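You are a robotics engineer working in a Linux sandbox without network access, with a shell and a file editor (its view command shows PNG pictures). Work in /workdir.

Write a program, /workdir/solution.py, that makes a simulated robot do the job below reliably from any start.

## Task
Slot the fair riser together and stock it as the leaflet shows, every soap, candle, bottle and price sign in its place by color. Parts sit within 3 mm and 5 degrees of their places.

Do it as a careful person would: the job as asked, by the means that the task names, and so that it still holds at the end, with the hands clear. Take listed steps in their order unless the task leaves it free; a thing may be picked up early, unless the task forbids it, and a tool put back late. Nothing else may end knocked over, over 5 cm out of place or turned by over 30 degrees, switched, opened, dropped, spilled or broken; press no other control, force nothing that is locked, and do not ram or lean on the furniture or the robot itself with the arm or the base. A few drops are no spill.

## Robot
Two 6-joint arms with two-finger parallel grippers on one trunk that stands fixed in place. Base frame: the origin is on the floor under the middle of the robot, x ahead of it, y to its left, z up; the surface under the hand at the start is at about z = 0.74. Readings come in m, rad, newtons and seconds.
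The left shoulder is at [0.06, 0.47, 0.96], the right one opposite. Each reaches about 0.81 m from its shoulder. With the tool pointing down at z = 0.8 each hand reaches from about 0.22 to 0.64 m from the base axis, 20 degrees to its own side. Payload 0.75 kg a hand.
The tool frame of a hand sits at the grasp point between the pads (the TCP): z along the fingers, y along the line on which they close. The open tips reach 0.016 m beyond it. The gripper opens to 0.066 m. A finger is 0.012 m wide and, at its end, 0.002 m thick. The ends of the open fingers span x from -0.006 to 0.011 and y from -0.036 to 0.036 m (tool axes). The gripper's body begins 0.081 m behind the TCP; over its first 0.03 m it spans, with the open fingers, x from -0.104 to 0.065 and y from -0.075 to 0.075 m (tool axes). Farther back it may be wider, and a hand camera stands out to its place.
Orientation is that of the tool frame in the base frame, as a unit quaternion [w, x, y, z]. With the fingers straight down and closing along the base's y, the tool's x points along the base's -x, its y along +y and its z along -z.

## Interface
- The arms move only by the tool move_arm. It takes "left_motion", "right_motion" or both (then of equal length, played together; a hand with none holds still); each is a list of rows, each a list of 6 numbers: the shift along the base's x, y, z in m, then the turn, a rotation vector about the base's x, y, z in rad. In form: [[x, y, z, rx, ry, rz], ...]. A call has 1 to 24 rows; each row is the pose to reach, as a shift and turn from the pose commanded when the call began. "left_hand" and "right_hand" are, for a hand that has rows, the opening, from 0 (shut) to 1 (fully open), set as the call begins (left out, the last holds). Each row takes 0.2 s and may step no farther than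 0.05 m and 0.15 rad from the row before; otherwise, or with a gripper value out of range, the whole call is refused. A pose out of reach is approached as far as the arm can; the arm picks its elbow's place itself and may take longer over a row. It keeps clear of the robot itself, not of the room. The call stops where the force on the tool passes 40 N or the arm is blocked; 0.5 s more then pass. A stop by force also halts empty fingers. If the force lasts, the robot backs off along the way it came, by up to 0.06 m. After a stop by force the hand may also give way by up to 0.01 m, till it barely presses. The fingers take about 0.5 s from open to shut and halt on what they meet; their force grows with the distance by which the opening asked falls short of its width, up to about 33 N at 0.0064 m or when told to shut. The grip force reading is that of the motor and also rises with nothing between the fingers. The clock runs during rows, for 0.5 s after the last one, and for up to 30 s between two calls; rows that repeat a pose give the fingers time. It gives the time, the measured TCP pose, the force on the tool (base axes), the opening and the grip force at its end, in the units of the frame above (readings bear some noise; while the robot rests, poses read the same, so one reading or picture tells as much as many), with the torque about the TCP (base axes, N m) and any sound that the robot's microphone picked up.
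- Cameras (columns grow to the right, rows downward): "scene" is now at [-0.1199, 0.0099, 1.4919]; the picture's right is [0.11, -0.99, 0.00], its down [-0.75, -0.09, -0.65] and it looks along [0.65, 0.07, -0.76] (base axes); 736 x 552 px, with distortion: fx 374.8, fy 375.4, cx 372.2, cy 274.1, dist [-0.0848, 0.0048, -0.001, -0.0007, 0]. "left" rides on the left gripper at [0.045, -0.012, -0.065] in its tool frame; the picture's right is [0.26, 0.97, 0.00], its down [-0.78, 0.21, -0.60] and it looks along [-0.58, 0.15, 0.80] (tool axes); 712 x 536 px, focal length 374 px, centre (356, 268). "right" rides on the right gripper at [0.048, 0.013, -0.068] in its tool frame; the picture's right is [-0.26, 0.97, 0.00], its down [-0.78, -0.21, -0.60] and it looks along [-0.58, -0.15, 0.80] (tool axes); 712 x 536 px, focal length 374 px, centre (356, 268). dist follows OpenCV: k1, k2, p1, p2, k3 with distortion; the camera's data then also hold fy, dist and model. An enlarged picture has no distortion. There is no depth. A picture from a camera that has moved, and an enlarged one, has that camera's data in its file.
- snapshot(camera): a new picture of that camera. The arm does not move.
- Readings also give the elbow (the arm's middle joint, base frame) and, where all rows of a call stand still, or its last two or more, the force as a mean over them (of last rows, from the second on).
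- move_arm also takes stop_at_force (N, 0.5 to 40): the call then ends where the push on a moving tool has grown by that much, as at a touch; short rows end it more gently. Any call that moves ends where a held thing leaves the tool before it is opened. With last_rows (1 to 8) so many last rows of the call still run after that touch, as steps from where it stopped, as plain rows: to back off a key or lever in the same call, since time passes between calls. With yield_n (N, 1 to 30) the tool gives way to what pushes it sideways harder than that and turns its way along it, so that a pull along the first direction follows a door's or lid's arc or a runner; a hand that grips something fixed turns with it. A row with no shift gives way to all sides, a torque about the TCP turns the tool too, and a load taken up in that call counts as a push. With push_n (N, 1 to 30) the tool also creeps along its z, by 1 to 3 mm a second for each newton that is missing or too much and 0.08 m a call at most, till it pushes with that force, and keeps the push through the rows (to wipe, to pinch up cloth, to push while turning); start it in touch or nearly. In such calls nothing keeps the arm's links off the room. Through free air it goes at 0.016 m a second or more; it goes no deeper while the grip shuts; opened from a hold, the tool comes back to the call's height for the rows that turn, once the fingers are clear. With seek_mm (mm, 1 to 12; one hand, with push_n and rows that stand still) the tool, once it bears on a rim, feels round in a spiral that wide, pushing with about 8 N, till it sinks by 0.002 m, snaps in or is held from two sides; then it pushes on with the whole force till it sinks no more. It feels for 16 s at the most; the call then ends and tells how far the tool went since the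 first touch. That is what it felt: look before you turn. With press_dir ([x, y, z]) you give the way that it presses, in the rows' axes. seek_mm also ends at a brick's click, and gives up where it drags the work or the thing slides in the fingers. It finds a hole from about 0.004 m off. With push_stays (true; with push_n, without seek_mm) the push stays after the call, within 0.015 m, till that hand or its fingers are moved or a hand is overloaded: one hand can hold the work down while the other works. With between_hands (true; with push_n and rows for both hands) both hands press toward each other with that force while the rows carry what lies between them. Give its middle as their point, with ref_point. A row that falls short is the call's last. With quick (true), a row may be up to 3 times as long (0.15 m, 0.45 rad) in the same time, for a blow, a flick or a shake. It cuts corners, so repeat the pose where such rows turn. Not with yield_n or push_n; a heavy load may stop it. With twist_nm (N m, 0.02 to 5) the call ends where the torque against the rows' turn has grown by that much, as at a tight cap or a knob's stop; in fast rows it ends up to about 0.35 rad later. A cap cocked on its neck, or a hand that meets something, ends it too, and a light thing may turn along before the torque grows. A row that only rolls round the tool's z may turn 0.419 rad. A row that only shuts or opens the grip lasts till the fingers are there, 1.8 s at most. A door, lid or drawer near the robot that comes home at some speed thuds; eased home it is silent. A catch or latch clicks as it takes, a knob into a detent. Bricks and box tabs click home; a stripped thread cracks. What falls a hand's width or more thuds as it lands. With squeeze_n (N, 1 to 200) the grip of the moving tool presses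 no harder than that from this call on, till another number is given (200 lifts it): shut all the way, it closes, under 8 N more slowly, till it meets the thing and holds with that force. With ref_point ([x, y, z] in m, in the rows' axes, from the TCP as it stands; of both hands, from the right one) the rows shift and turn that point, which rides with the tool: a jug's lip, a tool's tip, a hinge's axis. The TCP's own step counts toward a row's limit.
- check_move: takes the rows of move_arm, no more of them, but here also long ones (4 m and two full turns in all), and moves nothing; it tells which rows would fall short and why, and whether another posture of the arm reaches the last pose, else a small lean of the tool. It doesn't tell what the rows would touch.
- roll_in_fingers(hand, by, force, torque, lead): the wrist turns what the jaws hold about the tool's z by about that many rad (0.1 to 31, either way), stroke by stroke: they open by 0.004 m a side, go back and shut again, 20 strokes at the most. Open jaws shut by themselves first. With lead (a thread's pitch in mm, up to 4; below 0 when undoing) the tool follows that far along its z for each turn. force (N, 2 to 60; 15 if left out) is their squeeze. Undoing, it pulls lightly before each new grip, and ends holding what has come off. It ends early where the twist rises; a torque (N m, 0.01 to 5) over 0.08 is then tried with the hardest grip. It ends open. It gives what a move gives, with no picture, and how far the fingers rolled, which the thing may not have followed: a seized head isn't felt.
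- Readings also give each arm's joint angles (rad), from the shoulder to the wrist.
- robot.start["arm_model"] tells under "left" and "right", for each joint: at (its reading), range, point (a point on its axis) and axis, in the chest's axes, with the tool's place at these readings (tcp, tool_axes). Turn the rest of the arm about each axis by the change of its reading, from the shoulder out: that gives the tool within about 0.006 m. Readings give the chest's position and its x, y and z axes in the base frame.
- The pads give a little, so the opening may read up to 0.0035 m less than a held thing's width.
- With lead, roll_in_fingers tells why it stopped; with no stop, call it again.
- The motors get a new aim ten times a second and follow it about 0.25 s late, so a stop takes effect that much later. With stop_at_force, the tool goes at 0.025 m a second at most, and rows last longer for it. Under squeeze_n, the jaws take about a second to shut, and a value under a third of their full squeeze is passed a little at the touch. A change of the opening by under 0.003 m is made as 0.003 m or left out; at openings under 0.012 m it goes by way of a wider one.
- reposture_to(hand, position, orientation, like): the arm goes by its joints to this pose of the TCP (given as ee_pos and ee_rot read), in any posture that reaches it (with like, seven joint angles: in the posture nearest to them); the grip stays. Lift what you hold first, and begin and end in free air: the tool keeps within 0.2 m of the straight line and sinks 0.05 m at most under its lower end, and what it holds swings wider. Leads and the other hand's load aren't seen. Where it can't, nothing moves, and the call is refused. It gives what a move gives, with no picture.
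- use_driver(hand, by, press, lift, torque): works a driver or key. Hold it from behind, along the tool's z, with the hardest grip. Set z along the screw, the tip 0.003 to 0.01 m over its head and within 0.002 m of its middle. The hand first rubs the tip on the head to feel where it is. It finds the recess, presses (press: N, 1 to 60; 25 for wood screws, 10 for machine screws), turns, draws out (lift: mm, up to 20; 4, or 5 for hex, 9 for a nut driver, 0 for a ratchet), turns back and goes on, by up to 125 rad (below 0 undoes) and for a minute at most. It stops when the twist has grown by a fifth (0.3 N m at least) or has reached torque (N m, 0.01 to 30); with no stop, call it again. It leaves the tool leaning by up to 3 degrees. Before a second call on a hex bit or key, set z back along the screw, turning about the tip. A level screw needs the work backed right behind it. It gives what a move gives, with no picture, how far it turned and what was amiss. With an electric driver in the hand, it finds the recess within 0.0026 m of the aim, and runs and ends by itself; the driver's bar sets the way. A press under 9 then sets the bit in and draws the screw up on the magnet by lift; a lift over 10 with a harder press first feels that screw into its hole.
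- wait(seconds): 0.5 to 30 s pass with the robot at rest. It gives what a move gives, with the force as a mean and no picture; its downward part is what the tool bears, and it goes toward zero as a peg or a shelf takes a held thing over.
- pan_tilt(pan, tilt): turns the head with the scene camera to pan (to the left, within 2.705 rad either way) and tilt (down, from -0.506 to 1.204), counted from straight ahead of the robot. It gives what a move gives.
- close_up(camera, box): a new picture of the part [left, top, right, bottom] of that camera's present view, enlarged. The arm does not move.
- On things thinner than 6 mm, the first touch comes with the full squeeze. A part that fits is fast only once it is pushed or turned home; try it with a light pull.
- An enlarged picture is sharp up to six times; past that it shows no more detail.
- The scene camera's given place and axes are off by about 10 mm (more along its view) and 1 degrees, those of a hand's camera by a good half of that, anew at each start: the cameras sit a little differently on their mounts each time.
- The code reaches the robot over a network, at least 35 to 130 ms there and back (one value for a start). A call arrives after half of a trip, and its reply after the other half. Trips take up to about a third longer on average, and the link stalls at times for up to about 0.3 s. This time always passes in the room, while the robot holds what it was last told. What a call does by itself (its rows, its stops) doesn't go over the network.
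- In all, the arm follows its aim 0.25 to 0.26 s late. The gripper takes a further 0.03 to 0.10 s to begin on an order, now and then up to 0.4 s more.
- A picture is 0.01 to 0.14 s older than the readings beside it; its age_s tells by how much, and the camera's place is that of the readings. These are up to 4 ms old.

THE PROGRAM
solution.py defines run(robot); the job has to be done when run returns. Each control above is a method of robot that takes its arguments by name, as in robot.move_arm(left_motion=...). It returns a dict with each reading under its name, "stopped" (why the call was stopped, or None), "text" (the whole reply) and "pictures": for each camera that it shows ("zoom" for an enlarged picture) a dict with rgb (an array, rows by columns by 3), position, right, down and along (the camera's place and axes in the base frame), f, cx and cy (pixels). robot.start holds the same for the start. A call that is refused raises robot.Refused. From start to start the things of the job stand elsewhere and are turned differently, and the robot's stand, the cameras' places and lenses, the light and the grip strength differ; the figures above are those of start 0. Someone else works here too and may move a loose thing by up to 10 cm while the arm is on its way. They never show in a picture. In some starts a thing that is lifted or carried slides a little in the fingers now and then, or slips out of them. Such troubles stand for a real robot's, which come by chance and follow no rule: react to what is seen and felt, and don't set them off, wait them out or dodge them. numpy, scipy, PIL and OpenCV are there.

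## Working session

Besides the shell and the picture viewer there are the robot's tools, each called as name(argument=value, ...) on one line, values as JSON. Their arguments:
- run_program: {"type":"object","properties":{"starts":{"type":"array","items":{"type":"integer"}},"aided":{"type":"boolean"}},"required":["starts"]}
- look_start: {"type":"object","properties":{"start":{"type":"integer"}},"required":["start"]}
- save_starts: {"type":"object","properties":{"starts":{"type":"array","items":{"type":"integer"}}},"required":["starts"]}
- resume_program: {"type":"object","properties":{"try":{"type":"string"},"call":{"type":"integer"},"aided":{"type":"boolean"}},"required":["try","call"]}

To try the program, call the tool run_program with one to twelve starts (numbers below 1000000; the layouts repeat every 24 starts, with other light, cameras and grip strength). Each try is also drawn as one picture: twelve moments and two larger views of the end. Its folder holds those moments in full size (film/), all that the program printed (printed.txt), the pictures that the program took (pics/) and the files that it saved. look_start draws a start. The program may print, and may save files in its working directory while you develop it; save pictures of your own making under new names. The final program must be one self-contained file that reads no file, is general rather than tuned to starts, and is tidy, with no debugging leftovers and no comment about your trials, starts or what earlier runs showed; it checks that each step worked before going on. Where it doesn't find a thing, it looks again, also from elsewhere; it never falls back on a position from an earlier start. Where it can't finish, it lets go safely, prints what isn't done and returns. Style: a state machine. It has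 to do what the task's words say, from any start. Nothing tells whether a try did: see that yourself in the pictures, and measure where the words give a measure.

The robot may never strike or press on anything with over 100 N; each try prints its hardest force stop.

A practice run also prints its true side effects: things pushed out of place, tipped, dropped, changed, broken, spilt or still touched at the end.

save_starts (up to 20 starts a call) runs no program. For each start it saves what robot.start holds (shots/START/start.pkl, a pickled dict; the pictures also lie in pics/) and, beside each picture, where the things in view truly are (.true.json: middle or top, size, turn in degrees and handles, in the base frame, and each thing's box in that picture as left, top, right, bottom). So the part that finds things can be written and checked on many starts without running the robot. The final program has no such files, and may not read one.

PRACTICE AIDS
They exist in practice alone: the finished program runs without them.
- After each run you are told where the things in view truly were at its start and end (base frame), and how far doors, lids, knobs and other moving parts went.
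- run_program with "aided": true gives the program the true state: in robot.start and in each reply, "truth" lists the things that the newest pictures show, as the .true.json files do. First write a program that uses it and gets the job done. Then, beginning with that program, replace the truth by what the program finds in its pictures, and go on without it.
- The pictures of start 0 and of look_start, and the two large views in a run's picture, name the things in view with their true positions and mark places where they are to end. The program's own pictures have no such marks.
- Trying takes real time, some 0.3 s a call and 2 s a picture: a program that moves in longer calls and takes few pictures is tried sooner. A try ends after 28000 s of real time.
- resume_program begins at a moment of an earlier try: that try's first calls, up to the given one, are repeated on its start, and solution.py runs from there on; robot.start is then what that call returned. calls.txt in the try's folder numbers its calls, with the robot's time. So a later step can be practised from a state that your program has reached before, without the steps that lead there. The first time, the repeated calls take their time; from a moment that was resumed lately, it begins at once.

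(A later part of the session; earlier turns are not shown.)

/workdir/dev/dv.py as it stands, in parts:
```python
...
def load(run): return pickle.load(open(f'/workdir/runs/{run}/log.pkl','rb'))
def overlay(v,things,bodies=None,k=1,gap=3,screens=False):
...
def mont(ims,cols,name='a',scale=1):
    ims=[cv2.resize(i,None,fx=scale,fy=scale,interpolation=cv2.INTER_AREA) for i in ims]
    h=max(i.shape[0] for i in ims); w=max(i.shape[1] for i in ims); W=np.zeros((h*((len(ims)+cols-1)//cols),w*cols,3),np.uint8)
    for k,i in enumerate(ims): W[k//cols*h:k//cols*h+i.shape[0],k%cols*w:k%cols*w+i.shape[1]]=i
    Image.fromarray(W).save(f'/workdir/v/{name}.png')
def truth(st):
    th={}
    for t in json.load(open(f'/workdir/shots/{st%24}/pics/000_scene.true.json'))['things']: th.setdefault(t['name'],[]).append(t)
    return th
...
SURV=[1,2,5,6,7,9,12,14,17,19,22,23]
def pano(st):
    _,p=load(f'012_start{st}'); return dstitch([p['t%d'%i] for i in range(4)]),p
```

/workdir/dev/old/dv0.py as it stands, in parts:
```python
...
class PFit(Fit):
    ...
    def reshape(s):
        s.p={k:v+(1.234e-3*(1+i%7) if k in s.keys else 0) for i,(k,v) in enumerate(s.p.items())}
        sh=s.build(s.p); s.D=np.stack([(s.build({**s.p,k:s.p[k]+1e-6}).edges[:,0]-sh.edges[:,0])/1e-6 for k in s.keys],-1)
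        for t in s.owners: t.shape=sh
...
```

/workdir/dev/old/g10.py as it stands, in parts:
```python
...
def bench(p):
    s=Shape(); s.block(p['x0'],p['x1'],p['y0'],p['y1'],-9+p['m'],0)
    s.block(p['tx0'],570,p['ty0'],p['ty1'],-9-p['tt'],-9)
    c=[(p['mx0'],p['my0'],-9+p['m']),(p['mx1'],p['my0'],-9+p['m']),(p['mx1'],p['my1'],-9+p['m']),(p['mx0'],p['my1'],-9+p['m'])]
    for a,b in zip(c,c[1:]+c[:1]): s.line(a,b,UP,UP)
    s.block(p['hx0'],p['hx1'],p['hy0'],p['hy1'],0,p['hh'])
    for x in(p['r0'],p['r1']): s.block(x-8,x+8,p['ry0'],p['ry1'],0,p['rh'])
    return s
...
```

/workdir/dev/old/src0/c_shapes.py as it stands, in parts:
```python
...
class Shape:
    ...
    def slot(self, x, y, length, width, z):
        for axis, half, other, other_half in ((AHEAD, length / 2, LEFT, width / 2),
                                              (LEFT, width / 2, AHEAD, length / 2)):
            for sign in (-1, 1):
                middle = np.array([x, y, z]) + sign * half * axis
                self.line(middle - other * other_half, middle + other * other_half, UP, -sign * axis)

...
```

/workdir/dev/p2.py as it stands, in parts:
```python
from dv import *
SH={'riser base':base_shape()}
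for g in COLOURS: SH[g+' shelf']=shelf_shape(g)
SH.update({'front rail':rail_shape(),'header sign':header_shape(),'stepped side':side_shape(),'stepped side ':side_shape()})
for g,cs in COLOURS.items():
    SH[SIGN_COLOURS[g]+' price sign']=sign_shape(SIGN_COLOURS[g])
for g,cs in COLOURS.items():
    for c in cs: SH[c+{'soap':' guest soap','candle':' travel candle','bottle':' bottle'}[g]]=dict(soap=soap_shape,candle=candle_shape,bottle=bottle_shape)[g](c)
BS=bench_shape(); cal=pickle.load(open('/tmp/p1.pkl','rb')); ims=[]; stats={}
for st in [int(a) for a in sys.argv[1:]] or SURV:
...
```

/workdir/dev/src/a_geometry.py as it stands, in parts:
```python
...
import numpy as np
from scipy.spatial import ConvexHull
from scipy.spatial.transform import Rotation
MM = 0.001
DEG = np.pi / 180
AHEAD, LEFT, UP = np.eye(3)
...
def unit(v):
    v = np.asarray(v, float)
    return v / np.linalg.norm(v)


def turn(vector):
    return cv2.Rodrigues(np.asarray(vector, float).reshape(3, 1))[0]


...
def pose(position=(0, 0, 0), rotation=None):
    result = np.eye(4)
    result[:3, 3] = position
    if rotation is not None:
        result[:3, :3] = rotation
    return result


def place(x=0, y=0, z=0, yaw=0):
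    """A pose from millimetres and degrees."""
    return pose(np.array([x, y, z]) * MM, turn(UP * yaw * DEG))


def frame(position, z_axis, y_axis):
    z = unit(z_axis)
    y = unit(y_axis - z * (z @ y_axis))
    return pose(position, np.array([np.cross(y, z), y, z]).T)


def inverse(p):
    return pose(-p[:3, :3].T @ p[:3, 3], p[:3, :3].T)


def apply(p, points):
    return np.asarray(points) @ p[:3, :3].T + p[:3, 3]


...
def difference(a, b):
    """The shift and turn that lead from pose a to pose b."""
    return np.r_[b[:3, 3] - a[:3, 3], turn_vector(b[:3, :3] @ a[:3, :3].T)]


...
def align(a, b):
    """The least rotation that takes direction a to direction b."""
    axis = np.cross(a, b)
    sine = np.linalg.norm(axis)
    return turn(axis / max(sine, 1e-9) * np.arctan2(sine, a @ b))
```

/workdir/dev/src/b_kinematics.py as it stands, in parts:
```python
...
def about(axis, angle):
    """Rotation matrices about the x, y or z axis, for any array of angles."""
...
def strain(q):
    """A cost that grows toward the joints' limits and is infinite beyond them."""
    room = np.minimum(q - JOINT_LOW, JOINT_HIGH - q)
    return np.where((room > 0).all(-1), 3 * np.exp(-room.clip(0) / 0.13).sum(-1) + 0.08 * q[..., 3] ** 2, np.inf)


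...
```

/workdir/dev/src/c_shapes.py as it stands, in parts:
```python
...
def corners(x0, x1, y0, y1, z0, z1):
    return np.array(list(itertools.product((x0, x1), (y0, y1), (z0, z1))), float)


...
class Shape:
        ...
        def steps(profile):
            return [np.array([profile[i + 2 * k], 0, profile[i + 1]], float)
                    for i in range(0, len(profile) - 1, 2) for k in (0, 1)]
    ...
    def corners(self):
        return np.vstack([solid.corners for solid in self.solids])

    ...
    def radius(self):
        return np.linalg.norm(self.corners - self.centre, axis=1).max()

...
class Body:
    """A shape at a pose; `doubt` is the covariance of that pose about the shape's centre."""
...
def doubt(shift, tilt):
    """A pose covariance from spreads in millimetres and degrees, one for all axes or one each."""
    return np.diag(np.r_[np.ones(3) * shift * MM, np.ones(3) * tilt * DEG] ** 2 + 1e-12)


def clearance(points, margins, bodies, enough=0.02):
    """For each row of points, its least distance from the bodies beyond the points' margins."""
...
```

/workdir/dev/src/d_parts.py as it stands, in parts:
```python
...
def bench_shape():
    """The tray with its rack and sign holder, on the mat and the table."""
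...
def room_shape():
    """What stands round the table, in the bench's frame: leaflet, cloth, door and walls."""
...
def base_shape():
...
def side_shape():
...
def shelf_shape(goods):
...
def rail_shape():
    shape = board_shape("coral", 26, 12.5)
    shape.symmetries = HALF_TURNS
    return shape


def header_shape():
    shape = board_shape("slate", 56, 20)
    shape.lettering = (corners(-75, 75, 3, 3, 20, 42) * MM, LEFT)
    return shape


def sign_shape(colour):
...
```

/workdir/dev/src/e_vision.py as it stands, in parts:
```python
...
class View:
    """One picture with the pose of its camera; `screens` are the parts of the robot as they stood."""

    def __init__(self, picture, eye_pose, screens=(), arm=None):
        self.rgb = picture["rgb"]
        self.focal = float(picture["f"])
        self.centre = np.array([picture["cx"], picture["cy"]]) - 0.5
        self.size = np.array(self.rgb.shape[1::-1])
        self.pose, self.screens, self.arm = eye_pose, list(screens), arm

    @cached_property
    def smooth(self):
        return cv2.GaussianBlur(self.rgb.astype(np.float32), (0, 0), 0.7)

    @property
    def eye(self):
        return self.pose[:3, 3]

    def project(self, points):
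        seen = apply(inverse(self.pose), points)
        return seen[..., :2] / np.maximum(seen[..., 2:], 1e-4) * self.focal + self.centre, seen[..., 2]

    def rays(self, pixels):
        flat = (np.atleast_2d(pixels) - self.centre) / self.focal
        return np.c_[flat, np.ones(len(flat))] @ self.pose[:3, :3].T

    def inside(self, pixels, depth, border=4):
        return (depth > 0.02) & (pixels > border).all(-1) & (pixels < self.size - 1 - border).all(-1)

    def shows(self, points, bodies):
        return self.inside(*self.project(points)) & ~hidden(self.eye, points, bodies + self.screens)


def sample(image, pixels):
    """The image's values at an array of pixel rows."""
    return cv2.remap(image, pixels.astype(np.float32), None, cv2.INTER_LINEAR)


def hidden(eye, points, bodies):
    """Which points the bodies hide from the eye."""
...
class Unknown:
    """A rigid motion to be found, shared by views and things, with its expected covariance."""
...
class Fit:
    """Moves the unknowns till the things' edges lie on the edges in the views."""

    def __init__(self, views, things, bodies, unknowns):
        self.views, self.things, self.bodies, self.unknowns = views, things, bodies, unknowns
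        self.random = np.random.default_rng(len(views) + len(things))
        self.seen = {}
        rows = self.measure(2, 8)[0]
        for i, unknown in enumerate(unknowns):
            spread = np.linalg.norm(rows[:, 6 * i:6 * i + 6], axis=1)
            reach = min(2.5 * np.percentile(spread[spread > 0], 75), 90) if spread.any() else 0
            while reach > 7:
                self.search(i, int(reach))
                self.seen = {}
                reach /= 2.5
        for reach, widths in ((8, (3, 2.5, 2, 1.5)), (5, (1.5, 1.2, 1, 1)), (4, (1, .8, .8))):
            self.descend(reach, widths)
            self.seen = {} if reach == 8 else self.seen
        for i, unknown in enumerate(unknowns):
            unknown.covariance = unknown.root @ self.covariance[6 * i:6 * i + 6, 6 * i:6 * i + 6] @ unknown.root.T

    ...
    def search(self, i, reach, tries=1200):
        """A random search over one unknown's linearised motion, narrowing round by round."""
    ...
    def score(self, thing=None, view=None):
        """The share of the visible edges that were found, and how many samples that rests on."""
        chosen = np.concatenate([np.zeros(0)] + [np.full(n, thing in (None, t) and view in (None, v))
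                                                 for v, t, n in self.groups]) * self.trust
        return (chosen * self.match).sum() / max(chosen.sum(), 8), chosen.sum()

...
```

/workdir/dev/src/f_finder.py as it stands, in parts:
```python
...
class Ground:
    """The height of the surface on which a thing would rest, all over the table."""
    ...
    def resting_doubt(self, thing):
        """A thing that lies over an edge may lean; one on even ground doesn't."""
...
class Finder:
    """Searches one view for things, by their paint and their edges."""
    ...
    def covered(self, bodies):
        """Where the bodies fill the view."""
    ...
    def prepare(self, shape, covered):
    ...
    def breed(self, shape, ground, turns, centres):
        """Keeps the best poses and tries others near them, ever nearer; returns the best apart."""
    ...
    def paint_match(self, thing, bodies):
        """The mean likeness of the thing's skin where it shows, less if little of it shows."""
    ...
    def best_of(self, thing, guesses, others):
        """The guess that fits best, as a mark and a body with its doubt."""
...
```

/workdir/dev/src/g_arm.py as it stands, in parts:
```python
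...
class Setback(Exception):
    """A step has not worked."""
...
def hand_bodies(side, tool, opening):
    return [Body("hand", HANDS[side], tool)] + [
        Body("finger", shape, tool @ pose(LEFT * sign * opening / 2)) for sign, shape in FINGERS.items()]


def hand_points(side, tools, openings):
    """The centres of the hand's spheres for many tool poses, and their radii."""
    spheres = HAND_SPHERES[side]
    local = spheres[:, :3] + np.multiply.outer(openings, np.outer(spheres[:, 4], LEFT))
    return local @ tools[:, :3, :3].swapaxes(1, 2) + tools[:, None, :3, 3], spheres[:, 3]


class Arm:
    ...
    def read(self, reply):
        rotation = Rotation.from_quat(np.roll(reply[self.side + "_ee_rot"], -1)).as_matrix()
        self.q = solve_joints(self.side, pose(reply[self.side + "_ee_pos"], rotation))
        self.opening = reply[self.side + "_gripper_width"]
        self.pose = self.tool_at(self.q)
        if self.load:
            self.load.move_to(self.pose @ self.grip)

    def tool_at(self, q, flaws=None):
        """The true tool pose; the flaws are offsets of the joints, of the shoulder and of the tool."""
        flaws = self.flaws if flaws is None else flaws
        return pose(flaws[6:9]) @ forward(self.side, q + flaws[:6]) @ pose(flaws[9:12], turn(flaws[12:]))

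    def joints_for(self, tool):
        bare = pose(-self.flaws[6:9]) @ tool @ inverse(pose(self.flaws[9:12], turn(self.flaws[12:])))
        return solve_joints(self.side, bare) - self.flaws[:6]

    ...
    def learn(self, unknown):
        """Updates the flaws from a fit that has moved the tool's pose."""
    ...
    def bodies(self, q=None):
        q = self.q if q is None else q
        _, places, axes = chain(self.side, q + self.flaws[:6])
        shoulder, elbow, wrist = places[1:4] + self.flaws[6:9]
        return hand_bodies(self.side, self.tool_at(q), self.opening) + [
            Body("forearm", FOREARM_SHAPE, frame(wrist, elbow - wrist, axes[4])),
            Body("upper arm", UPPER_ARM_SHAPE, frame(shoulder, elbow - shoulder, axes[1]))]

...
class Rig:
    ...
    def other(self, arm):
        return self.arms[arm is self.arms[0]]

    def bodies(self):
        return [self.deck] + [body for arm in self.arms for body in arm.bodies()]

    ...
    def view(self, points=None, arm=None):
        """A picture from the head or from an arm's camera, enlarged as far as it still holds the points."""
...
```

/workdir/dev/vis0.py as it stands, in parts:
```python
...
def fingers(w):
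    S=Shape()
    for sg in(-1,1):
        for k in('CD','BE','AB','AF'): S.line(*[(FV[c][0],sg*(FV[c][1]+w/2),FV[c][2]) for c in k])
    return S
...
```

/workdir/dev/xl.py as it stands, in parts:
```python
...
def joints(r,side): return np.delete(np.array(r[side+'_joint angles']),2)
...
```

```bash
cd /workdir/dev/src; cat > h_workplace.py <<'E'


# ---------------------------------------------------------------- what stands where

PARKED = {"left": frame([0.36, 0.40, 1.17], [0.35, -0.1, -1], LEFT),
          "right": frame([0.33, -0.27, 1.2], [0.35, 0.2, -1], LEFT)}
PANORAMA_FOCAL = 900
SURE_MARK, LEAST_MARK = 0.3, 0.06


class Thing(Body):
    """A part of the kit. It is seated at `seat` in the frame of `support`, entering `depth` millimetres."""

    def __init__(self, name, shape, support=None, seat=None, depth=0, slots=()):
        super().__init__(name, shape)
        self.support, self.seat, self.depth, self.slots = support, seat, depth * MM, slots
        self.mark = 0
        self.seated = False


def kit():
    """The parts in the order of the leaflet's steps."""
    base = Thing("base", base_shape())
    side = side_shape()
    things = [base] + [Thing(f"{name} side", side, base, place(0, y, 3), 11, RACK_SLOTS)
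                       for name, y in (("left", 136), ("right", -136))]
    shelves = {goods: Thing(f"{goods} shelf", shelf_shape(goods), base, place(x, 0, z + 3, -90), 12)
               for goods, (x, z) in STEPS.items()}
    things += shelves.values()
    things.append(Thing("header", header_shape(), base, place(111, 0, 186, 90), 42, RACK_SLOTS))
    things.append(Thing("rail", rail_shape(), base, place(-111, 0, 14, 90), 25, RACK_SLOTS))
    for goods, shape in (("bottle", bottle_shape), ("candle", candle_shape), ("soap", soap_shape)):
        things += [Thing(f"{colour} {goods}", shape(colour), shelves[goods], place(x, 0, POCKET_FLOOR), 5)
                   for colour, x in zip(COLOURS[goods], POCKETS_X)]
    return things + [Thing(f"{colour} sign", sign_shape(colour), shelves[goods], place(SIGN_X, 0, SIGN_FLOOR),
                           12 - SIGN_FLOOR, HOLDER_SLOTS) for goods, colour in SIGN_COLOURS.items()]


def wrong_way_round(view, thing, bodies):
    """Whether the view shows the thing's lettering where it should be blank, or blank where it should be lettered."""
    if thing.shape.lettering is None:
        return False
    area, normal = thing.shape.lettering
    spots = np.random.default_rng(0).uniform(area.min(0), area.max(0), (400, 3))
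    vote = 0
    for sign, half_turn in zip((1, -1), HALF_TURNS):
        points, outward = apply(thing.pose @ half_turn, spots), (thing.pose @ half_turn)[:3, :3] @ normal
        shown = view.shows(points + MM * outward, bodies)
        if shown.mean() > 0.6 and unit(view.eye - thing.centre) @ outward > 0.3:
            dark, light = np.percentile(sample(view.smooth, view.project(points[shown])[0][None]).mean(2), (4, 96))
            vote += sign * (1 - dark / light - 0.25)
    return vote < -0.08


class Workplace:
    """The bench and the things on it, as the cameras have shown them."""

    def __init__(self, rig):
        self.rig = rig
        self.bench = Body("bench", bench_shape(), pose([0.5, 0.14, TRAY_TOP]))
        self.room = Body("room", room_shape(), self.bench.pose)
        self.things = kit()
        self.base, self.sides = self.things[0], self.things[1:3]

    def known(self, but=None):
        return [thing for thing in self.things if thing.pose is not None and thing is not but]

    def riser(self):
        return [self.base] + [thing for thing in self.things if thing.seated]

    def obstacles(self, arm, but=None):
        return self.known(but) + [self.bench, self.room, self.rig.deck] + self.rig.other(arm).bodies()

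    def seat_of(self, thing):
        """Where the thing belongs; what spans the two sides is set by them."""
        seat = thing.support.pose @ thing.seat
        if thing.support is self.base and thing not in self.sides:
            left, right = (apply(side.pose, thing.seat[:3, 3] - UP * side.seat[2, 3]) for side in self.sides)
            seat = pose((left + right) / 2, align(self.base.pose[:3, 1], unit(left - right)) @ seat[:3, :3])
        return seat

    def panorama(self):
        """The whole table, stitched from three enlarged pictures."""
        tiles = [self.rig.view(corners(0.2, 0.78, y - 0.2, y + 0.2, 0.74, 0.8)) for y in (0.58, 0.15, -0.28)]
        bounds = np.vstack([(np.array([(0, 0), tile.size]) - tile.centre) / tile.focal for tile in tiles])
        centre, size = -bounds.min(0) * PANORAMA_FOCAL, (np.ptp(bounds, axis=0) * PANORAMA_FOCAL).astype(int)
        rgb = np.zeros((*size[::-1], 3), np.uint8)
        for tile in tiles:
            scale = PANORAMA_FOCAL / tile.focal
            cv2.warpAffine(tile.rgb, np.c_[scale * np.eye(2), centre - scale * tile.centre], size, rgb,
                           borderMode=cv2.BORDER_TRANSPARENT)
        picture = {"rgb": rgb, "f": PANORAMA_FOCAL, "cx": centre[0] + 0.5, "cy": centre[1] + 0.5}
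        return View(picture, self.rig.head, self.rig.bodies())

    def find_bench(self, view):
        """Finds the tray with its rack, and from it the head camera's true pose."""
        finder, shape, given = Finder(view, self.bench, self.room, []), self.bench.shape, view.pose
        finder.prepare(shape, finder.covered(view.screens))
        x, y, yaw = finder.random.uniform((0.3, -0.2, -0.07), (0.7, 0.45, 0.07), (20000, 3)).T
        turns = about(2, yaw)
        guesses = finder.breed(shape, lambda _: TRAY_TOP + shape.box[:, 2].min(), turns, np.c_[x, y, 0 * x] + turns @ shape.centre)
        results = []
        for self.bench.pose in guesses[:4]:
            view.pose = given
            fit = Fit([view], [self.bench], [self.bench], [Unknown([view], view.eye, doubt(13, 1.2))])
            results.append((fit.score()[0], self.bench.pose, view.pose))
        score, self.bench.pose, view.pose = max(results, key=lambda result: result[0])
        if score < 0.3:
            raise Setback("the tray is not in view")
        self.room.pose, self.rig.head = self.bench.pose, view.pose

    def seek(self, view, things):
        """Searches the view for things; a find replaces a less sure one."""
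        finder = Finder(view, self.bench, self.room, self.known())
        for thing in sorted(things, key=lambda t: (not t.shape.bears_things, -t.shape.radius.round(1), np.ptp(t.shape.box[:, 2]))):
            others = self.known(but=thing)
            slots = [self.bench.pose @ slot for slot in thing.slots]
            guesses = [slot @ half_turn for slot in slots for half_turn in HALF_TURNS
                       if all(np.linalg.norm(slot[:3, 3] - other.pose[:3, 3]) > 15 * MM for other in others)]
            mark, found = finder.best_of(thing, guesses, others)
            if mark < LEAST_MARK * 2:
                mark, found = max((mark, found), finder.search(thing, others), key=lambda result: result[0])
            if mark > max(thing.mark, LEAST_MARK):
                if wrong_way_round(view, found, others):
                    found = finder.best_of(thing, [found.pose @ HALF_TURNS[1]], others)[1] or found
                thing.pose, thing.doubt, thing.mark = found.pose, found.doubt + doubt((2.5, 2.5, 0.5), (0.3, 0.3, 1)), mark

    def observe(self, views, key=None, loose=(), least=0.35):
        """Fits the arms, the riser and the loose things to the views, unless the key thing fails to match."""
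        riser, loose = self.riser(), list(loose)
        arms = [arm for arm in self.rig.arms if arm.load in loose or any(view.arm is arm for view in views)]
        of_things = [Unknown([thing], thing.centre, thing.doubt) for thing in loose]
        of_arms = [arm.unknown(views) for arm in arms]
        of_riser = Unknown(riser, self.base.centre, self.base.doubt)
        unknowns = of_arms + [of_riser] + of_things
        unknowns += [Unknown([view], view.eye, doubt(1.5, 0.1)) for view in views if not view.arm]
        before = [(member, member.pose) for unknown in unknowns for member in unknown.members]
        marks = [thing for thing in self.known() if thing in loose or thing.mark > LEAST_MARK * 2 and thing.shape.radius > 0.1]
        fit = Fit(views, marks + [self.bench], self.known() + [self.bench], unknowns)
        if fit.score(key)[0] < least:
            for member, member.pose in before:
                pass
            return None
        for arm, unknown in zip(arms, of_arms):
            arm.learn(unknown)
        for thing, unknown in zip([self.base] + loose, [of_riser] + of_things):
            thing.doubt = unknown.covariance + doubt((0.3, 0.3, 0.1), (0.03, 0.03, 0.1))
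        return fit
E
cd ..; cat > p3.py <<'E'
from dv import *
cal=pickle.load(open('/tmp/p1.pkl','rb')); ims=[]
class R: pass
NAMES={'base':'riser base','left side':'stepped side','right side':'stepped side','rail':'front rail','header':'header sign'}
def tname(n): return NAMES.get(n,n.replace(' sign',' price sign') if 'sign' in n else n.replace(' soap',' guest soap').replace(' candle',' travel candle'))
for st in [int(a) for a in sys.argv[1:]] or SURV:
    v,_=pano(st); th=truth(st); r=R(); w=Workplace(r); v.screens=[Body('deck',DECK_SHAPE,np.eye(4))]; t0=time.time(); w.find_bench(v); t1=time.time()
    G=cal[st][1]@inverse(w.bench.pose)
    w.seek(v,w.things); msg=[]
    for t in w.things:
        if t.pose is None: msg.append(t.name+' NONE'); continue
        e=''
        if tname(t.name) in th:
            c=apply(G,t.box.mean(0)); d=min(np.linalg.norm(c-x['centre']) for x in th[tname(t.name)]); e='/%.0f'%(d*1e3)+'!!'*int(d>.013)
        yaw=np.degrees(np.arctan2(t.pose[1,0],t.pose[0,0]))
        msg.append('%s %.2f%s%s%s'%(''.join(w[:2] for w in t.name.split()),t.mark,e,'' if abs(t.pose[2,2])>.85 else ' LY',' y%.0f'%yaw if t.shape.lettering is not None or 'side' in t.name else ''))
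    print(st,'%.1f %.1fs'%(t1-t0,time.time()-t1),(difference(cal[st][0],G@v.pose)*1e3).round(0),(difference(cal[st][1],w.bench.pose)*1e3).round(0),' '.join(msg)); ims.append(overlay(v,w.known()+[w.bench],gap=2))
mont(ims[:3],1)
E
python p3.py
```

```text
1 0.8 2.2s [ 1.  1.  2. -1.  2. -1.] [-38.   6.   0.   0.   0.   1.] ba 0.77/1 y-0 lesi 0.30/3 y172 risi 0.14/5 y169 sosh 0.89/0 cash 0.59/10 bosh 0.81/0 he 0.50/0 y180 ra 0.39/1 blbo 0.38 whbo 0.49 orbo 0.56 yeca 0.59/1 reca 0.44/1 teca 0.67/1 piso 0.62/0 grso 0.69/0 puso 0.71/0 blsi 0.45 y-90 yesi 0.48/1 y-90 pisi 0.62/1 y-90
2 0.7 1.9s [ 17.  22.  15. -19.  12. -11.] [  3. -29.   0.   0.   0. -37.] ba 0.71/12 y-3 lesi 0.26/5 y173 risi 0.21/5 y171 sosh 0.86/13 cash 0.66/18!! bosh 0.81/14!! he 0.33/4 y177 ra 0.32/2 blbo 0.46 whbo 0.60 orbo 0.44 yeca 0.64/16!! reca 0.26/27!! teca 0.53/27!! piso 0.54/15!! grso 0.66/15!! puso 0.59/14!! blsi 0.29 y-93 yesi 0.32/10 y-93 pisi 0.42/11 y-93
5 0.7 2.3s [ 0.  0.  0. -1.  0.  0.] [ 9.  7.  0.  0.  0. 67.] ba 0.76/1 y4 lesi 0.19/4 y-175 risi 0.56/165!! y170 sosh 0.86/2 cash 0.80/11 bosh 0.85/0 he 0.44/0 y-176 ra 0.42/1 blbo 0.06 LY whbo 0.57 orbo 0.38 yeca 0.51/10 reca 0.59/2 teca 0.68/1 piso 0.64/0 grso 0.71/1 puso 0.53/0 blsi 0.45 y-86 yesi 0.45/0 y-86 pisi 0.56/0 y-86
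6 0.7 2.3s [ 8.  3.  7. -3. 12. -0.] [-10. -24.   0.   0.   0. -37.] ba 0.77/1 y-3 lesi 0.23/3 y177 risi 0.62/168!! y160 sosh 0.83/2 cash 0.69/8 bosh 0.85/1 he 0.46/1 y177 ra 0.43/1 blbo 0.16 LY whbo 0.51 orbo 0.28 yeca 0.57/1 reca 0.44/1 teca 0.66/2 piso 0.52/1 grso 0.53/3 puso 0.59/1 blsi 0.46 y-93 yesi 0.57/2 y-93 pisi 0.63/2 y-93
7 0.7 2.1s [ 1. -0.  1. -0.  1.  0.] [-13.  13.   0.   0.   0. -45.] ba 0.71/1 y178 lesi 0.36/6 y173 risi 0.25/2 y171 sosh 0.82/0 cash 0.76/4 bosh 0.79/0 he 0.49/0 y177 ra 0.46/0 blbo 0.24 whbo 0.61 orbo 0.51 yeca 0.40/154!! reca 0.47/1 teca 0.08/1090!! piso 0.52/1 grso 0.72/1 puso 0.68/0 blsi 0.42 y-93 yesi 0.47/1 y-93 pisi 0.52/1 y-93
9 0.7 2.2s [ 1.  1.  1. -1.  2. -0.] [-6. 24.  0.  0.  0. 53.] ba 0.57/0 y3 lesi 0.48/1 y-178 risi 0.29/1 y179 sosh 0.78/0 cash 0.65/0 bosh 0.61/0 he 0.28/200!! LY y15 ra 0.25/1 blbo 0.46 whbo 0.45 orbo 0.35 yeca 0.57/1 reca 0.48/2 teca 0.62/1 piso 0.37/1 grso 0.62/1 puso 0.54/1 blsi 0.30 y-87 yesi 0.45/1 y-87 pisi 0.48/1 y-87
12 0.7 1.9s [12.  2.  2. -2.  3. -1.] [ 5.  7.  0.  0.  0. 67.] ba 0.70/10 y3 lesi 0.26/1 y179 risi 0.25/2 y178 sosh 0.86/10 cash 0.75/14!! bosh 0.80/10 he 0.33/2 y-177 ra 0.20/0 blbo 0.36 whbo 0.66 orbo 0.42 yeca 0.56/12 reca 0.54/11 teca 0.68/12 piso 0.60/10 grso 0.77/10 puso 0.64/10 blsi 0.29 y-87 yesi 0.51/10 y-86 pisi 0.42/5 y-86
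14 0.7 2.0s [  6. -27.  11.  18.  14.  30.] [ -2.  18.   0.   0.   0. -13.] ba 0.67/9 y2 lesi 0.24/4 y174 risi 0.21/4 y172 sosh 0.80/14!! cash 0.73/17!! bosh 0.76/12 he 0.50/2 y-178 ra 0.51/2 blbo 0.31 whbo 0.19 LY orbo 0.21 LY yeca 0.46/9 reca 0.45/8 teca 0.62/5 piso 0.58/3 grso 0.57/8 puso 0.55/6 blsi 0.36 y-89 yesi 0.50/4 y-89 pisi 0.53/4 y-89
17 0.6 2.5s [ 0.  1.  1. -1.  0. -0.] [-13.  24.   0.   0.   0.  10.] ba 0.75/1 y1 lesi 0.24/2 y-180 risi 0.55/188!! y162 sosh 0.81/0 cash 0.76/0 bosh 0.83/0 he 0.49/0 y-179 ra 0.43/0 blbo 0.06 LY whbo 0.59 orbo 0.37 yeca 0.67/2 reca 0.54/2 teca 0.23/7 piso 0.64/0 grso 0.30/583!! puso 0.30/15!! LY blsi 0.43 y-90 yesi 0.53/0 y-89 pisi 0.58/1 y-90
19 0.7 2.3s [ 0.  0. -0. -0.  0.  0.] [ 9. 13.  0.  0.  0. -7.] ba 0.76/1 y-0 lesi 0.21/7 y-179 risi 0.44/153!! y166 sosh 0.81/0 cash 0.77/3 bosh 0.83/0 he 0.47/0 y180 ra 0.44/1 blbo 0.41 whbo 0.48 orbo 0.41 yeca 0.58/1 reca 0.41/271!! teca 0.09/1027!! piso 0.58/0 grso 0.63/0 puso 0.63/1 blsi 0.37 y-90 yesi 0.50/0 y-90 pisi 0.50/0 y-90
22 0.7 2.4s [ 0. -0. -1. -0. -0.  0.] [-5. -4.  0.  0.  0.  2.] ba 0.37/3 y-84 lesi 0.20/7 y-178 risi 0.59/182!! y165 sosh 0.86/1 cash 0.71/10 bosh 0.85/1 he 0.58/0 y-180 ra 0.47/1 blbo 0.06 whbo 0.60 orbo 0.15 LY yeca 0.40/93!! reca 0.41/1 teca 0.08/1011!! piso 0.59/0 grso 0.75/1 puso 0.73/0 blsi 0.35 y-90 yesi 0.44/0 y-90 pisi 0.48/1 y-90
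23 0.7 2.2s [ 0.  0.  0. -0.  0. -0.] [-6. -3.  0.  0.  0. -6.] ba 0.73/0 y-0 lesi 0.17/10 y-179 risi 0.56/186!! y167 sosh 0.83/0 cash 0.64/13 bosh 0.85/0 he 0.53/0 y180 ra 0.39/1 blbo 0.08 LY whbo 0.59 orbo 0.42 yeca 0.67/2 reca 0.48/1 teca 0.66/9 piso 0.72/0 grso 0.69/1 puso 0.67/0 blsi 0.39 y-91 yesi 0.52/0 y-90 pisi 0.53/1 y-90
```

```bash
cd /workdir/dev/src; sed -i 's/^from scipy.spatial import ConvexHull/from scipy.sparse.csgraph import shortest_path\nfrom scipy.spatial import ConvexHull/' a_geometry.py
cat > i_planning.py <<'E'


# ---------------------------------------------------------------- planning

PINCH_POINT = np.array([3, 0, 8]) * MM
STAND_OFF = 60 * MM
PICK_SPARE, RELEASE_SPARE = 14 * MM, 6 * MM
JOINT_LEVERS = np.array([0.5, 0.5, 0.35, 0.15, 0.2, 0.12])
RANDOM = np.random.default_rng(0)


def backed(tools, distance):
    """Tool poses drawn back along the fingers."""
    return tools @ pose(-UP * distance)


def poses_from(positions, rotations):
    result = np.tile(np.eye(4), (len(positions), 1, 1))
    result[:, :3, 3], result[:, :3, :3] = positions, rotations
    return result


def crowding(gaps, least, scale):
    """A cost that grows as gaps get narrow and is infinite under the least."""
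    return np.where(gaps > least, 3 * np.exp((least - gaps).clip(max=0) / scale), np.inf)


class Holds:
    """Ways to hold a thing: tool poses in its frame, the widths between the fingers, and costs."""

    def __init__(self, tools, widths, costs):
        self.tools, self.widths, self.costs = np.array(tools), np.array(widths), np.array(costs)

    def __len__(self):
        return len(self.costs)

    def __getitem__(self, index):
        return Holds(self.tools[index], self.widths[index], self.costs[index])

    def plus(self, costs):
        return Holds(self.tools, self.widths, self.costs + costs)

    def all_round(self, shape):
        """The same holds for each of the shape's symmetries."""
        count = len(shape.symmetries)
        return Holds((shape.symmetries[:, None] @ self.tools).reshape(-1, 4, 4),
                     np.tile(self.widths, count), np.tile(self.costs, count))

    def best(self, count, shuffle=0.0):
        order = np.argsort(self.costs + shuffle * RANDOM.random(len(self)))
        return self[order[:min(count, np.isfinite(self.costs).sum())]]

    def openings(self, spare):
        return np.minimum(self.widths + spare, FULL_OPENING)


@cache
def holds_of(shape, side):
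    """All holds in which the hand itself keeps clear of the shape."""
    rows = []
    for (point, axis, width, cost), sign, angle in itertools.product(shape.pinches, (-1, 1), range(0, 360, 15)):
        tool = frame(point, turn(axis * angle * DEG) @ np.roll(axis, 1), sign * axis) @ pose(-PINCH_POINT)
        rows.append((tool, width, cost + (np.linalg.norm(np.cross(point - shape.centre, axis)) / 0.06) ** 2))
    holds, alone = Holds(*zip(*rows)), [Body("thing", shape, np.eye(4))]
    gaps = [clearance(*hand_points(side, backed(holds.tools, back), holds.openings(PICK_SPARE) + 0.01), alone)
            for back in np.linspace(0, STAND_OFF, 4)]
    return holds.plus(crowding(np.min(gaps, 0), 4 * MM, 2 * MM)).best(len(holds))


class Planner:
    """Chooses holds, meeting places for the two hands, viewpoints and paths."""

    def __init__(self, workplace):
        self.workplace, self.rig = workplace, workplace.rig

    def fixtures(self, thing):
        return self.workplace.known(but=thing) + [self.workplace.bench, self.workplace.room, self.rig.deck]

    def stroke_costs(self, arm, tools, openings, shifts, bodies):
        """The costs of working at tool poses: coming and going along the fingers, and making the shifts."""
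        costs = np.zeros(len(tools))
        for back, shift in [(b, 0 * UP) for b in np.linspace(0, STAND_OFF, 4)] + [(0, s) for s in shifts]:
            live = np.nonzero(np.isfinite(costs))[0]
            q = arm.joints_for(pose(shift) @ backed(tools[live], back))
            cost = strain(q)
            within = np.isfinite(cost)
            cost[within] += crowding(arm.gaps(q[within], openings[live][within], bodies, enough=0.012), MM, 2.5 * MM)
            costs[live] = np.maximum(costs[live], cost)
        return costs

    def pick_costs(self, arm, thing, holds):
        return self.stroke_costs(arm, thing.pose @ holds.tools, holds.openings(PICK_SPARE),
                                 [UP * lift_of(thing) * share for share in (0.5, 1)], self.fixtures(thing))

    def seat_costs(self, arm, thing, holds):
        """The cost of seating the thing from each hold, for each of its symmetries."""
        every = holds.all_round(thing.shape)
        costs = self.stroke_costs(arm, pose(UP * MM) @ self.workplace.seat_of(thing) @ every.tools, every.openings(RELEASE_SPARE),
                                  [UP * (thing.depth + 5 * MM), self.entry_of(thing)], self.fixtures(thing))
        return costs.reshape(-1, len(holds))

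    def entry_of(self, thing):
        """The shift from the thing's seat to where it is first brought."""
        return UP * (thing.depth + 25 * MM) - self.workplace.base.pose[:3, 0] * 12 * MM

    def seating_holds(self, thing):
        """For each arm, all holds with the cost of seating the thing from them."""
        holds = {arm: holds_of(thing.shape, arm.side) for arm in self.rig.arms}
        return {arm: each.plus(self.seat_costs(arm, thing, each).min(0)).all_round(thing.shape) for arm, each in holds.items()}

    def choose_pick(self, thing, seating):
        """The arm and the hold to pick the thing up with, so that it takes few handovers."""
        picks = {}
        for arm in self.rig.arms:
            holds = holds_of(thing.shape, arm.side).all_round(thing.shape)
            picks[arm] = holds.plus(self.pick_costs(arm, thing, holds))
        options = [(hold.costs[0], arm, hold) for arm in picks for hold in [picks[arm].plus(seating[arm].costs).best(1)] if hold]
        for handovers, tries in ((1, 24), (2, 8)):
            if options and min(option[0] for option in options) < 5 * handovers + 1:
                break
            for arm in picks:
                holds = picks[arm].best(tries, shuffle=2.5)
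                onward = ((holds[[i]], self.choose_handover(thing, arm, holds[[i]], seating, handovers)) for i in range(len(holds)))
                options += [(hold.costs[0] + handover[0], arm, hold)
                            for hold, handover in itertools.islice((pair for pair in onward if pair[1]), 3)]
        if not options:
            raise Setback(f"no way to pick up the {thing.name}")
        return min(options, key=lambda option: option[0])

    def choose_handover(self, thing, giver, held, seating, handovers):
        """The cost, the other hand's hold and the thing's pose for the first of so many handovers."""
        taker = self.rig.other(giver)
        takes = seating[taker] if handovers == 1 else holds_of(thing.shape, taker.side).all_round(thing.shape)
        takes = takes.best(300, shuffle=3)
        hand = hand_bodies(giver.side, held.tools[0], held.openings(RELEASE_SPARE)[0])
        for back, away in [(b, 0) for b in np.linspace(0, STAND_OFF, 4)] + [(0, 0.02), (0, 0.04)]:
            tools = pose(held.tools[0, :3, 2] * away) @ backed(takes.tools, back)
            gaps = clearance(*hand_points(taker.side, tools, takes.openings(PICK_SPARE)), hand, 0.04)
            takes = takes.plus(crowding(gaps, 5 * MM, 8 * MM) / 3).best(300)
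        takes = takes.plus(1 + takes.tools[:, :3, 2] @ held.tools[0, :3, 2]).best(4, shuffle=handovers - 0.7)
        for take in (takes[[i]] for i in range(len(takes))):
            rest = self.choose_handover(thing, taker, take, seating, handovers - 1) if handovers > 1 else (0,)
            meeting = rest and self.choose_meeting(thing, giver, held, take)
            if meeting:
                return 2 + take.costs[0] + rest[0] + meeting[0], take, meeting[1]
        return None

    def choose_meeting(self, thing, giver, held, take):
        """A pose of the thing, low over the table, at which both arms can hold it: cost and pose."""
        taker, shape = self.rig.other(giver), thing.shape
        front = self.workplace.bench.pose[0, 3] - 0.15
        centres = RANDOM.uniform((front, -0.12, 0.86), (front + 0.12, 0.12, 1.12), (2500, 3))
        turns = Rotation.random(len(centres), random_state=RANDOM)
        for round_ in range(3):
            poses = poses_from(centres - turns.apply(shape.centre), turns.as_matrix())
            q = [arm.joints_for(poses @ backed(hold.tools, back))
                 for arm, hold in ((giver, held), (taker, take)) for back in (0, STAND_OFF)]
            costs = sum(map(strain, q)) / 2 + 4 * (centres[:, 2] - 0.86)
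            for hold in (held, take):
                tools = poses @ hold.tools
                costs += 15 * abs((np.cross(centres - tools[:, :3, 3], UP) * tools[:, :3, 1]).sum(1))
            order = np.argsort(costs)[:min(40, np.isfinite(costs).sum())]
            if not len(order):
                return None
            if round_ < 2:
                parents = np.repeat(order[:20], 25)
                turns = Rotation.from_rotvec(RANDOM.normal(0, 0.2, (len(parents), 3))) * turns[parents]
                centres = centres[parents] + RANDOM.normal(0, 0.02, (len(parents), 3)) * (0.3, 1, 1)
        bodies = self.fixtures(thing)
        gaps = [arm.gaps(joints[order], FULL_OPENING, bodies) for arm, joints in zip((giver, giver, taker, taker), q)]
        gaps.append(clearance(shape.probes @ poses[order, :3, :3].swapaxes(1, 2) + poses[order, None, :3, 3], 0, bodies, 0.03))
        for i in order[np.min(gaps, 0) > 0.025][:5]:
            carried = [Body(thing.name, shape, poses[i])]
            if all(arm.gaps(mine[[i]], 0, other.bodies(theirs[i])[3:], enough=0.04)[0] > 0.03
                   and clearance(apply(poses[i], shape.probes)[None], 0, arm.bodies(mine[i])[3:])[0] > 0.015
                   for arm, mine, other, theirs in ((giver, q[0], taker, q[2]), (taker, q[2], giver, q[0]))):
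                return costs[i], poses[i]
        return None

    def choose_viewpoint(self, arm, points, distance, cost_of=lambda directions: 0):
        """A posture from which the arm's camera sees the points well."""
        bodies, target = self.workplace.obstacles(arm), points.mean(0)
        turns = Rotation.random(5000, random_state=RANDOM).as_matrix()
        turns = turns[turns[:, 2, 2] < 0]
        directions = turns @ unit([0, -0.25, 1])
        eyes = target - directions * distance * RANDOM.uniform(0.9, 1.4, (len(turns), 1))
        q = arm.joints_for(poses_from(eyes, turns) @ inverse(arm.mount))
        costs = strain(q) + cost_of(directions) + np.linalg.norm(eyes - target, axis=1) / distance
        costs += np.linalg.norm((q - arm.q) * JOINT_LEVERS, axis=1)
        order = np.argsort(costs)[:min(150, np.isfinite(costs).sum())]
        order = order[arm.gaps(q[order], FULL_OPENING, bodies, enough=0.05) > 0.04][:30]
        if not len(order):
            return None
        unseen = [hidden(eyes[i], points, bodies).mean() + hidden(self.rig.head[:3, 3], points, arm.bodies(q[i])).mean() / 2
                  for i in order]
        return q[order[np.argmin(costs[order] + 6 * np.array(unseen))]]

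    def find_path(self, arm, goal):
        """Postures that lead the arm and its load to the goal, as clear of everything as may be."""
        bodies, ends = self.workplace.obstacles(arm, but=arm.load), np.array([arm.q, goal])
        raised = arm.joints_for(np.concatenate([pose([-back, 0, up]) @ arm.tool_at(ends)
                                                for up in (0.04, 0.1, 0.2) for back in (0, 0.08)]))
        mixes = RANDOM.dirichlet(np.full(len(raised), 0.15), 90) @ raised
        nodes = np.vstack([ends, raised, mixes + RANDOM.normal(0, 0.07, mixes.shape) / JOINT_LEVERS])
        nodes = nodes[np.isfinite(strain(nodes)) | (np.arange(len(nodes)) < 2)]
        end_gaps = arm.gaps(ends, arm.opening, bodies, arm.load)

        def apart(a, b):
            return np.linalg.norm((a[:, None] - b) * JOINT_LEVERS, axis=2)

        for margin, widening in ((0.025, 0.2), (0.012, 0.06), (0.005, 0)):
            def free(q):
                wanted = (end_gaps - 2 * MM + widening * apart(q, ends)).min(1).clip(max=margin)
                return arm.gaps(q, arm.opening, bodies, arm.load) > wanted

            lengths, checked = apart(nodes, nodes) + 0.03, set()
            for attempt in range(60):
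                before = shortest_path(lengths, "D", indices=1, return_predecessors=True)[1]
                route = [0]
                while route[-1] > 1 or len(route) == 1:
                    route.append(before[route[-1]])
                if route[-1] < 0:
                    break
                for i, j in zip(route, route[1:]):
                    if (i, j) not in checked and not free(np.linspace(nodes[i], nodes[j], int(lengths[i, j] / 0.012))).all():
                        lengths[i, j] = lengths[j, i] = 0
                        break
                    checked.add((i, j))
                else:
                    return np.repeat(nodes[route[1:]], 2, 0)
                if not attempt:
                    blocked = ~free(nodes)
                    lengths[blocked] = lengths[:, blocked] = 0
        raise Setback(f"no free path for the {arm.side} arm")


def lift_of(thing):
    return (45 if thing.slots or thing.seated else 30) * MM
E
cat >> h_workplace.py <<'E'
E
python - <<'E'
s=open('/workdir/dev/src/h_workplace.py').read()
s=s.replace('''        for self.bench.pose in guesses[:4]:
            view.pose = given
            fit = Fit([view], [self.bench], [self.bench], [Unknown([view], view.eye, doubt(13, 1.2))])
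            results.append((fit.score()[0], self.bench.pose, view.pose))
''','''        for self.bench.pose in guesses[:3] * 2:
            view.pose = given
            for shift in (12, 3):
                unknowns = [Unknown([self.bench], self.bench.pose[:3, 3], doubt((shift, shift, 0), (0, 0, shift / 4))),
                            Unknown([view], view.eye, doubt(10, 0.9))]
                fit = Fit([view], [self.bench], [self.bench], unknowns, seed=len(results))
            results.append((fit.score()[0], self.bench.pose, view.pose))
''')
open('/workdir/dev/src/h_workplace.py','w').write(s)
s=open('/workdir/dev/src/e_vision.py').read()
s=s.replace('def __init__(self, views, things, bodies, unknowns):','def __init__(self, views, things, bodies, unknowns, seed=0):').replace('np.random.default_rng(len(views) + len(things))','np.random.default_rng(seed)')
s=s.replace('''        return (depth > 0.02) & (pixels > border).all(-1) & (pixels < self.size - 1 - border).all(-1)
''','''        columns, rows = np.clip(pixels, 0, self.size - 1).astype(int).T
        return (depth > 0.02) & self.usable[rows, columns]
''').replace('def inside(self, pixels, depth, border=4):','def inside(self, pixels, depth):')
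s=s.replace('''    @property
    def eye(self):''','''    @cached_property
    def usable(self):
        """The pixels that lie well inside the picture; a stitched one has black gaps."""
        filled = cv2.dilate(self.rgb.max(2), np.ones((5, 5)))
        return cv2.erode(filled, np.ones((15, 15)), borderValue=0) > 0

    @property
    def eye(self):''')
open('/workdir/dev/src/e_vision.py','w').write(s)
E
cd ..; python p3.py
```

```text
1 1.8 2.0s [ 1.  1.  1. -2.  2. -1.] [ 2. -2.  0. -0.  0. -2.] ba 0.73/1 y-0 lesi 0.19/4 y171 risi 0.17/4 y170 sosh 0.89/0 cash 0.59/10 bosh 0.81/0 he 0.50/0 y180 ra 0.40/1 blbo 0.27 whbo 0.52 orbo 0.57 yeca 0.57/1 reca 0.43/1 teca 0.68/1 piso 0.62/0 grso 0.70/0 puso 0.69/0 blsi 0.45 y-90 yesi 0.48/1 y-90 pisi 0.61/1 y-90
2 1.6 1.7s [ 18.  23.  16. -20.  13. -11.] [-28. -29.  -0.  -0.  -0. -17.] ba 0.69/11 y-2 lesi 0.25/5 y174 risi 0.21/4 y172 sosh 0.86/13 cash 0.66/17!! bosh 0.83/14!! he 0.36/4 y178 ra 0.29/2 blbo 0.42 whbo 0.58 orbo 0.44 yeca 0.61/16!! reca 0.30/26!! teca 0.53/26!! piso 0.57/15!! grso 0.64/15!! puso 0.59/15!! blsi 0.29 y-92 yesi 0.32/11 y-91 pisi 0.41/11 y-92
5 1.6 1.9s [ 0.  0.  0. -0.  1.  0.] [ 8. -3.  0. -0.  0.  1.] ba 0.71/1 y0 lesi 0.19/5 y-179 risi 0.56/163!! y166 sosh 0.86/2 cash 0.80/11 bosh 0.85/0 he 0.44/0 y-180 ra 0.40/1 blbo 0.09 LY whbo 0.58 orbo 0.41 yeca 0.54/7 reca 0.59/2 teca 0.67/1 piso 0.65/0 grso 0.71/1 puso 0.54/0 blsi 0.45 y-90 yesi 0.45/0 y-90 pisi 0.56/0 y-90
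6 1.5 2.0s [ 7. -2. 11.  3. 13.  2.] [ 13. -16.  -0.   0.   0. -21.] ba 0.75/3 y-2 lesi 0.23/4 y178 risi 0.58/178!! y161 sosh 0.85/4 cash 0.69/11 bosh 0.86/3 he 0.46/1 y178 ra 0.43/1 blbo 0.18 whbo 0.50 orbo 0.32 yeca 0.61/1 reca 0.42/2 teca 0.66/2 piso 0.51/1 grso 0.52/3 puso 0.59/2 blsi 0.47 y-92 yesi 0.61/2 y-93 pisi 0.64/2 y-92
7 1.7 1.7s [ 1.  1.  1. -1.  2. -0.] [-15.  26.  -0.   0.  -0.  23.] ba 0.77/1 y-178 lesi 0.37/6 y177 risi 0.25/2 y175 sosh 0.83/0 cash 0.75/5 bosh 0.79/0 he 0.48/1 y-179 ra 0.41/0 blbo 0.24 whbo 0.19 orbo 0.45 yeca 0.38/0 reca 0.47/1 teca 0.70/1 piso 0.52/1 grso 0.73/1 puso 0.69/0 blsi 0.43 y-89 yesi 0.48/1 y-89 pisi 0.51/1 y-89
9 1.6 2.0s [ 1.  1.  1. -1.  2. -0.] [-4. 13.  0.  0. -0. 23.] ba 0.56/1 y1 lesi 0.48/1 y-180 risi 0.29/1 y177 sosh 0.78/0 cash 0.66/0 bosh 0.61/0 he 0.13/89!! y1 ra 0.25/1 blbo 0.47 whbo 0.46 orbo 0.38 yeca 0.56/1 reca 0.54/2 teca 0.61/1 piso 0.36/1 grso 0.63/1 puso 0.52/0 blsi 0.30 y-89 yesi 0.45/1 y-89 pisi 0.49/1 y-89
12 1.7 1.6s [13.  1.  2. -1.  4. -1.] [-8. -2. -0.  0.  0. -2.] ba 0.74/10 y-0 lesi 0.35/1 y176 risi 0.24/0 y174 sosh 0.86/10 cash 0.75/14!! bosh 0.80/10 he 0.33/2 y180 ra 0.24/0 blbo 0.39 whbo 0.60 orbo 0.41 yeca 0.59/11 reca 0.50/11 teca 0.69/12 piso 0.61/10 grso 0.77/10 puso 0.65/11 blsi 0.29 y-91 yesi 0.52/10 y-90 pisi 0.43/5 y-90
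14 1.5 1.6s [-0.  0.  0. -0. -0. -1.] [-16.   8.  -0.  -0.  -0.  10.] ba 0.79/1 y2 lesi 0.26/1 y174 risi 0.20/1 y172 sosh 0.84/1 cash 0.79/0 bosh 0.83/0 he 0.52/0 y-178 ra 0.45/1 blbo 0.29 whbo 0.21 LY orbo 0.22 LY yeca 0.50/10 reca 0.47/2 teca 0.65/1 piso 0.59/1 grso 0.67/1 puso 0.64/1 blsi 0.42 y-88 yesi 0.52/0 y-88 pisi 0.61/0 y-89
17 1.4 1.9s [ 0.  1.  1. -1.  1. -1.] [ 0. 17. -0.  0.  0. 10.] ba 0.82/1 y1 lesi 0.24/3 y-180 risi 0.47/217!! y162 sosh 0.81/0 cash 0.75/0 bosh 0.84/0 he 0.48/0 y-179 ra 0.44/0 blbo 0.10 whbo 0.56 orbo 0.35 yeca 0.69/2 reca 0.53/2 teca 0.31/11 piso 0.66/0 grso 0.32/612!! puso 0.61/0 blsi 0.43 y-90 yesi 0.55/0 y-89 pisi 0.58/1 y-90
19 1.6 1.9s [ 0.  0.  0. -0.  0.  0.] [ 4.  7.  0. -0. -0. 10.] ba 0.76/1 y1 lesi 0.21/4 y-178 risi 0.37/179!! y167 sosh 0.82/0 cash 0.77/3 bosh 0.82/0 he 0.48/1 y-179 ra 0.44/1 blbo 0.41 whbo 0.49 orbo 0.37 yeca 0.60/1 reca 0.41/270!! teca 0.08/1018!! piso 0.59/0 grso 0.61/0 puso 0.64/0 blsi 0.37 y-89 yesi 0.51/0 y-89 pisi 0.51/1 y-89
22 1.5 2.1s [-0. -0. -1. -0. -1.  0.] [-5. -8. -0. -0.  0.  6.] ba 0.38/3 y-83 lesi 0.19/7 y-178 risi 0.58/194!! y167 sosh 0.86/1 cash 0.71/10 bosh 0.85/1 he 0.57/0 y-180 ra 0.47/0 blbo 0.08 LY whbo 0.59 orbo 0.19 LY yeca 0.39/93!! reca 0.39/1 teca 0.08/1029!! piso 0.53/0 grso 0.74/1 puso 0.73/0 blsi 0.36 y-89 yesi 0.44/0 y-90 pisi 0.48/1 y-89
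23 1.5 1.7s [ 0.  0.  0. -0.  0. -0.] [ 4. -1.  0. -0.  0.  5.] ba 0.73/0 y0 lesi 0.21/2 y170 risi 0.19/7 y-178 sosh 0.83/0 cash 0.71/12 bosh 0.85/0 he 0.53/0 y-180 ra 0.34/0 blbo 0.08 LY whbo 0.62 orbo 0.51 yeca 0.65/2 reca 0.46/1 teca 0.65/10 piso 0.71/0 grso 0.70/0 puso 0.64/0 blsi 0.39 y-90 yesi 0.52/1 y-90 pisi 0.54/1 y-90
```

```bash
cd /workdir/dev; cat > /tmp/t.py <<'E'
import sys; sys.path.insert(0,'/workdir/dev')
from dv import *
class R: pass
ims=[]
for st in (1,2,12):
    v,_=pano(st); w=Workplace(R()); w.find_bench(v); F=Finder(v,w.bench,w.room,[])
    L=[Body('s',w.sides[0].shape,w.bench.pose@s) for s in RACK_SLOTS[2:]]
    for b in L:
        print(st,F.paint_match(b,[b]),F.paint_match(b,[]),F.paint_match(b,L),Ground(w.bench,[]).resting_doubt(b).diagonal()**.5,F.best_of(b,[b.pose],[])[0])
    ims.append(overlay(v,L+[w.bench]))
mont(ims,1)
E
python /tmp/t.py
```

```text
1 0 0 0 [0.004  0.004  0.0012 0.0105 0.0105 0.0698] 0
1 0 0 0 [0.004  0.004  0.0012 0.0105 0.0105 0.0698] 0
2 0 0 0 [0.004  0.004  0.0012 0.0105 0.0105 0.0698] 0
2 0 0 0 [0.004  0.004  0.0012 0.0105 0.0105 0.0698] 0
12 0 0 0 [0.004  0.004  0.0012 0.0105 0.0105 0.0698] 0
12 0 0 0 [0.004  0.004  0.0012 0.0105 0.0105 0.0698] 0
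```

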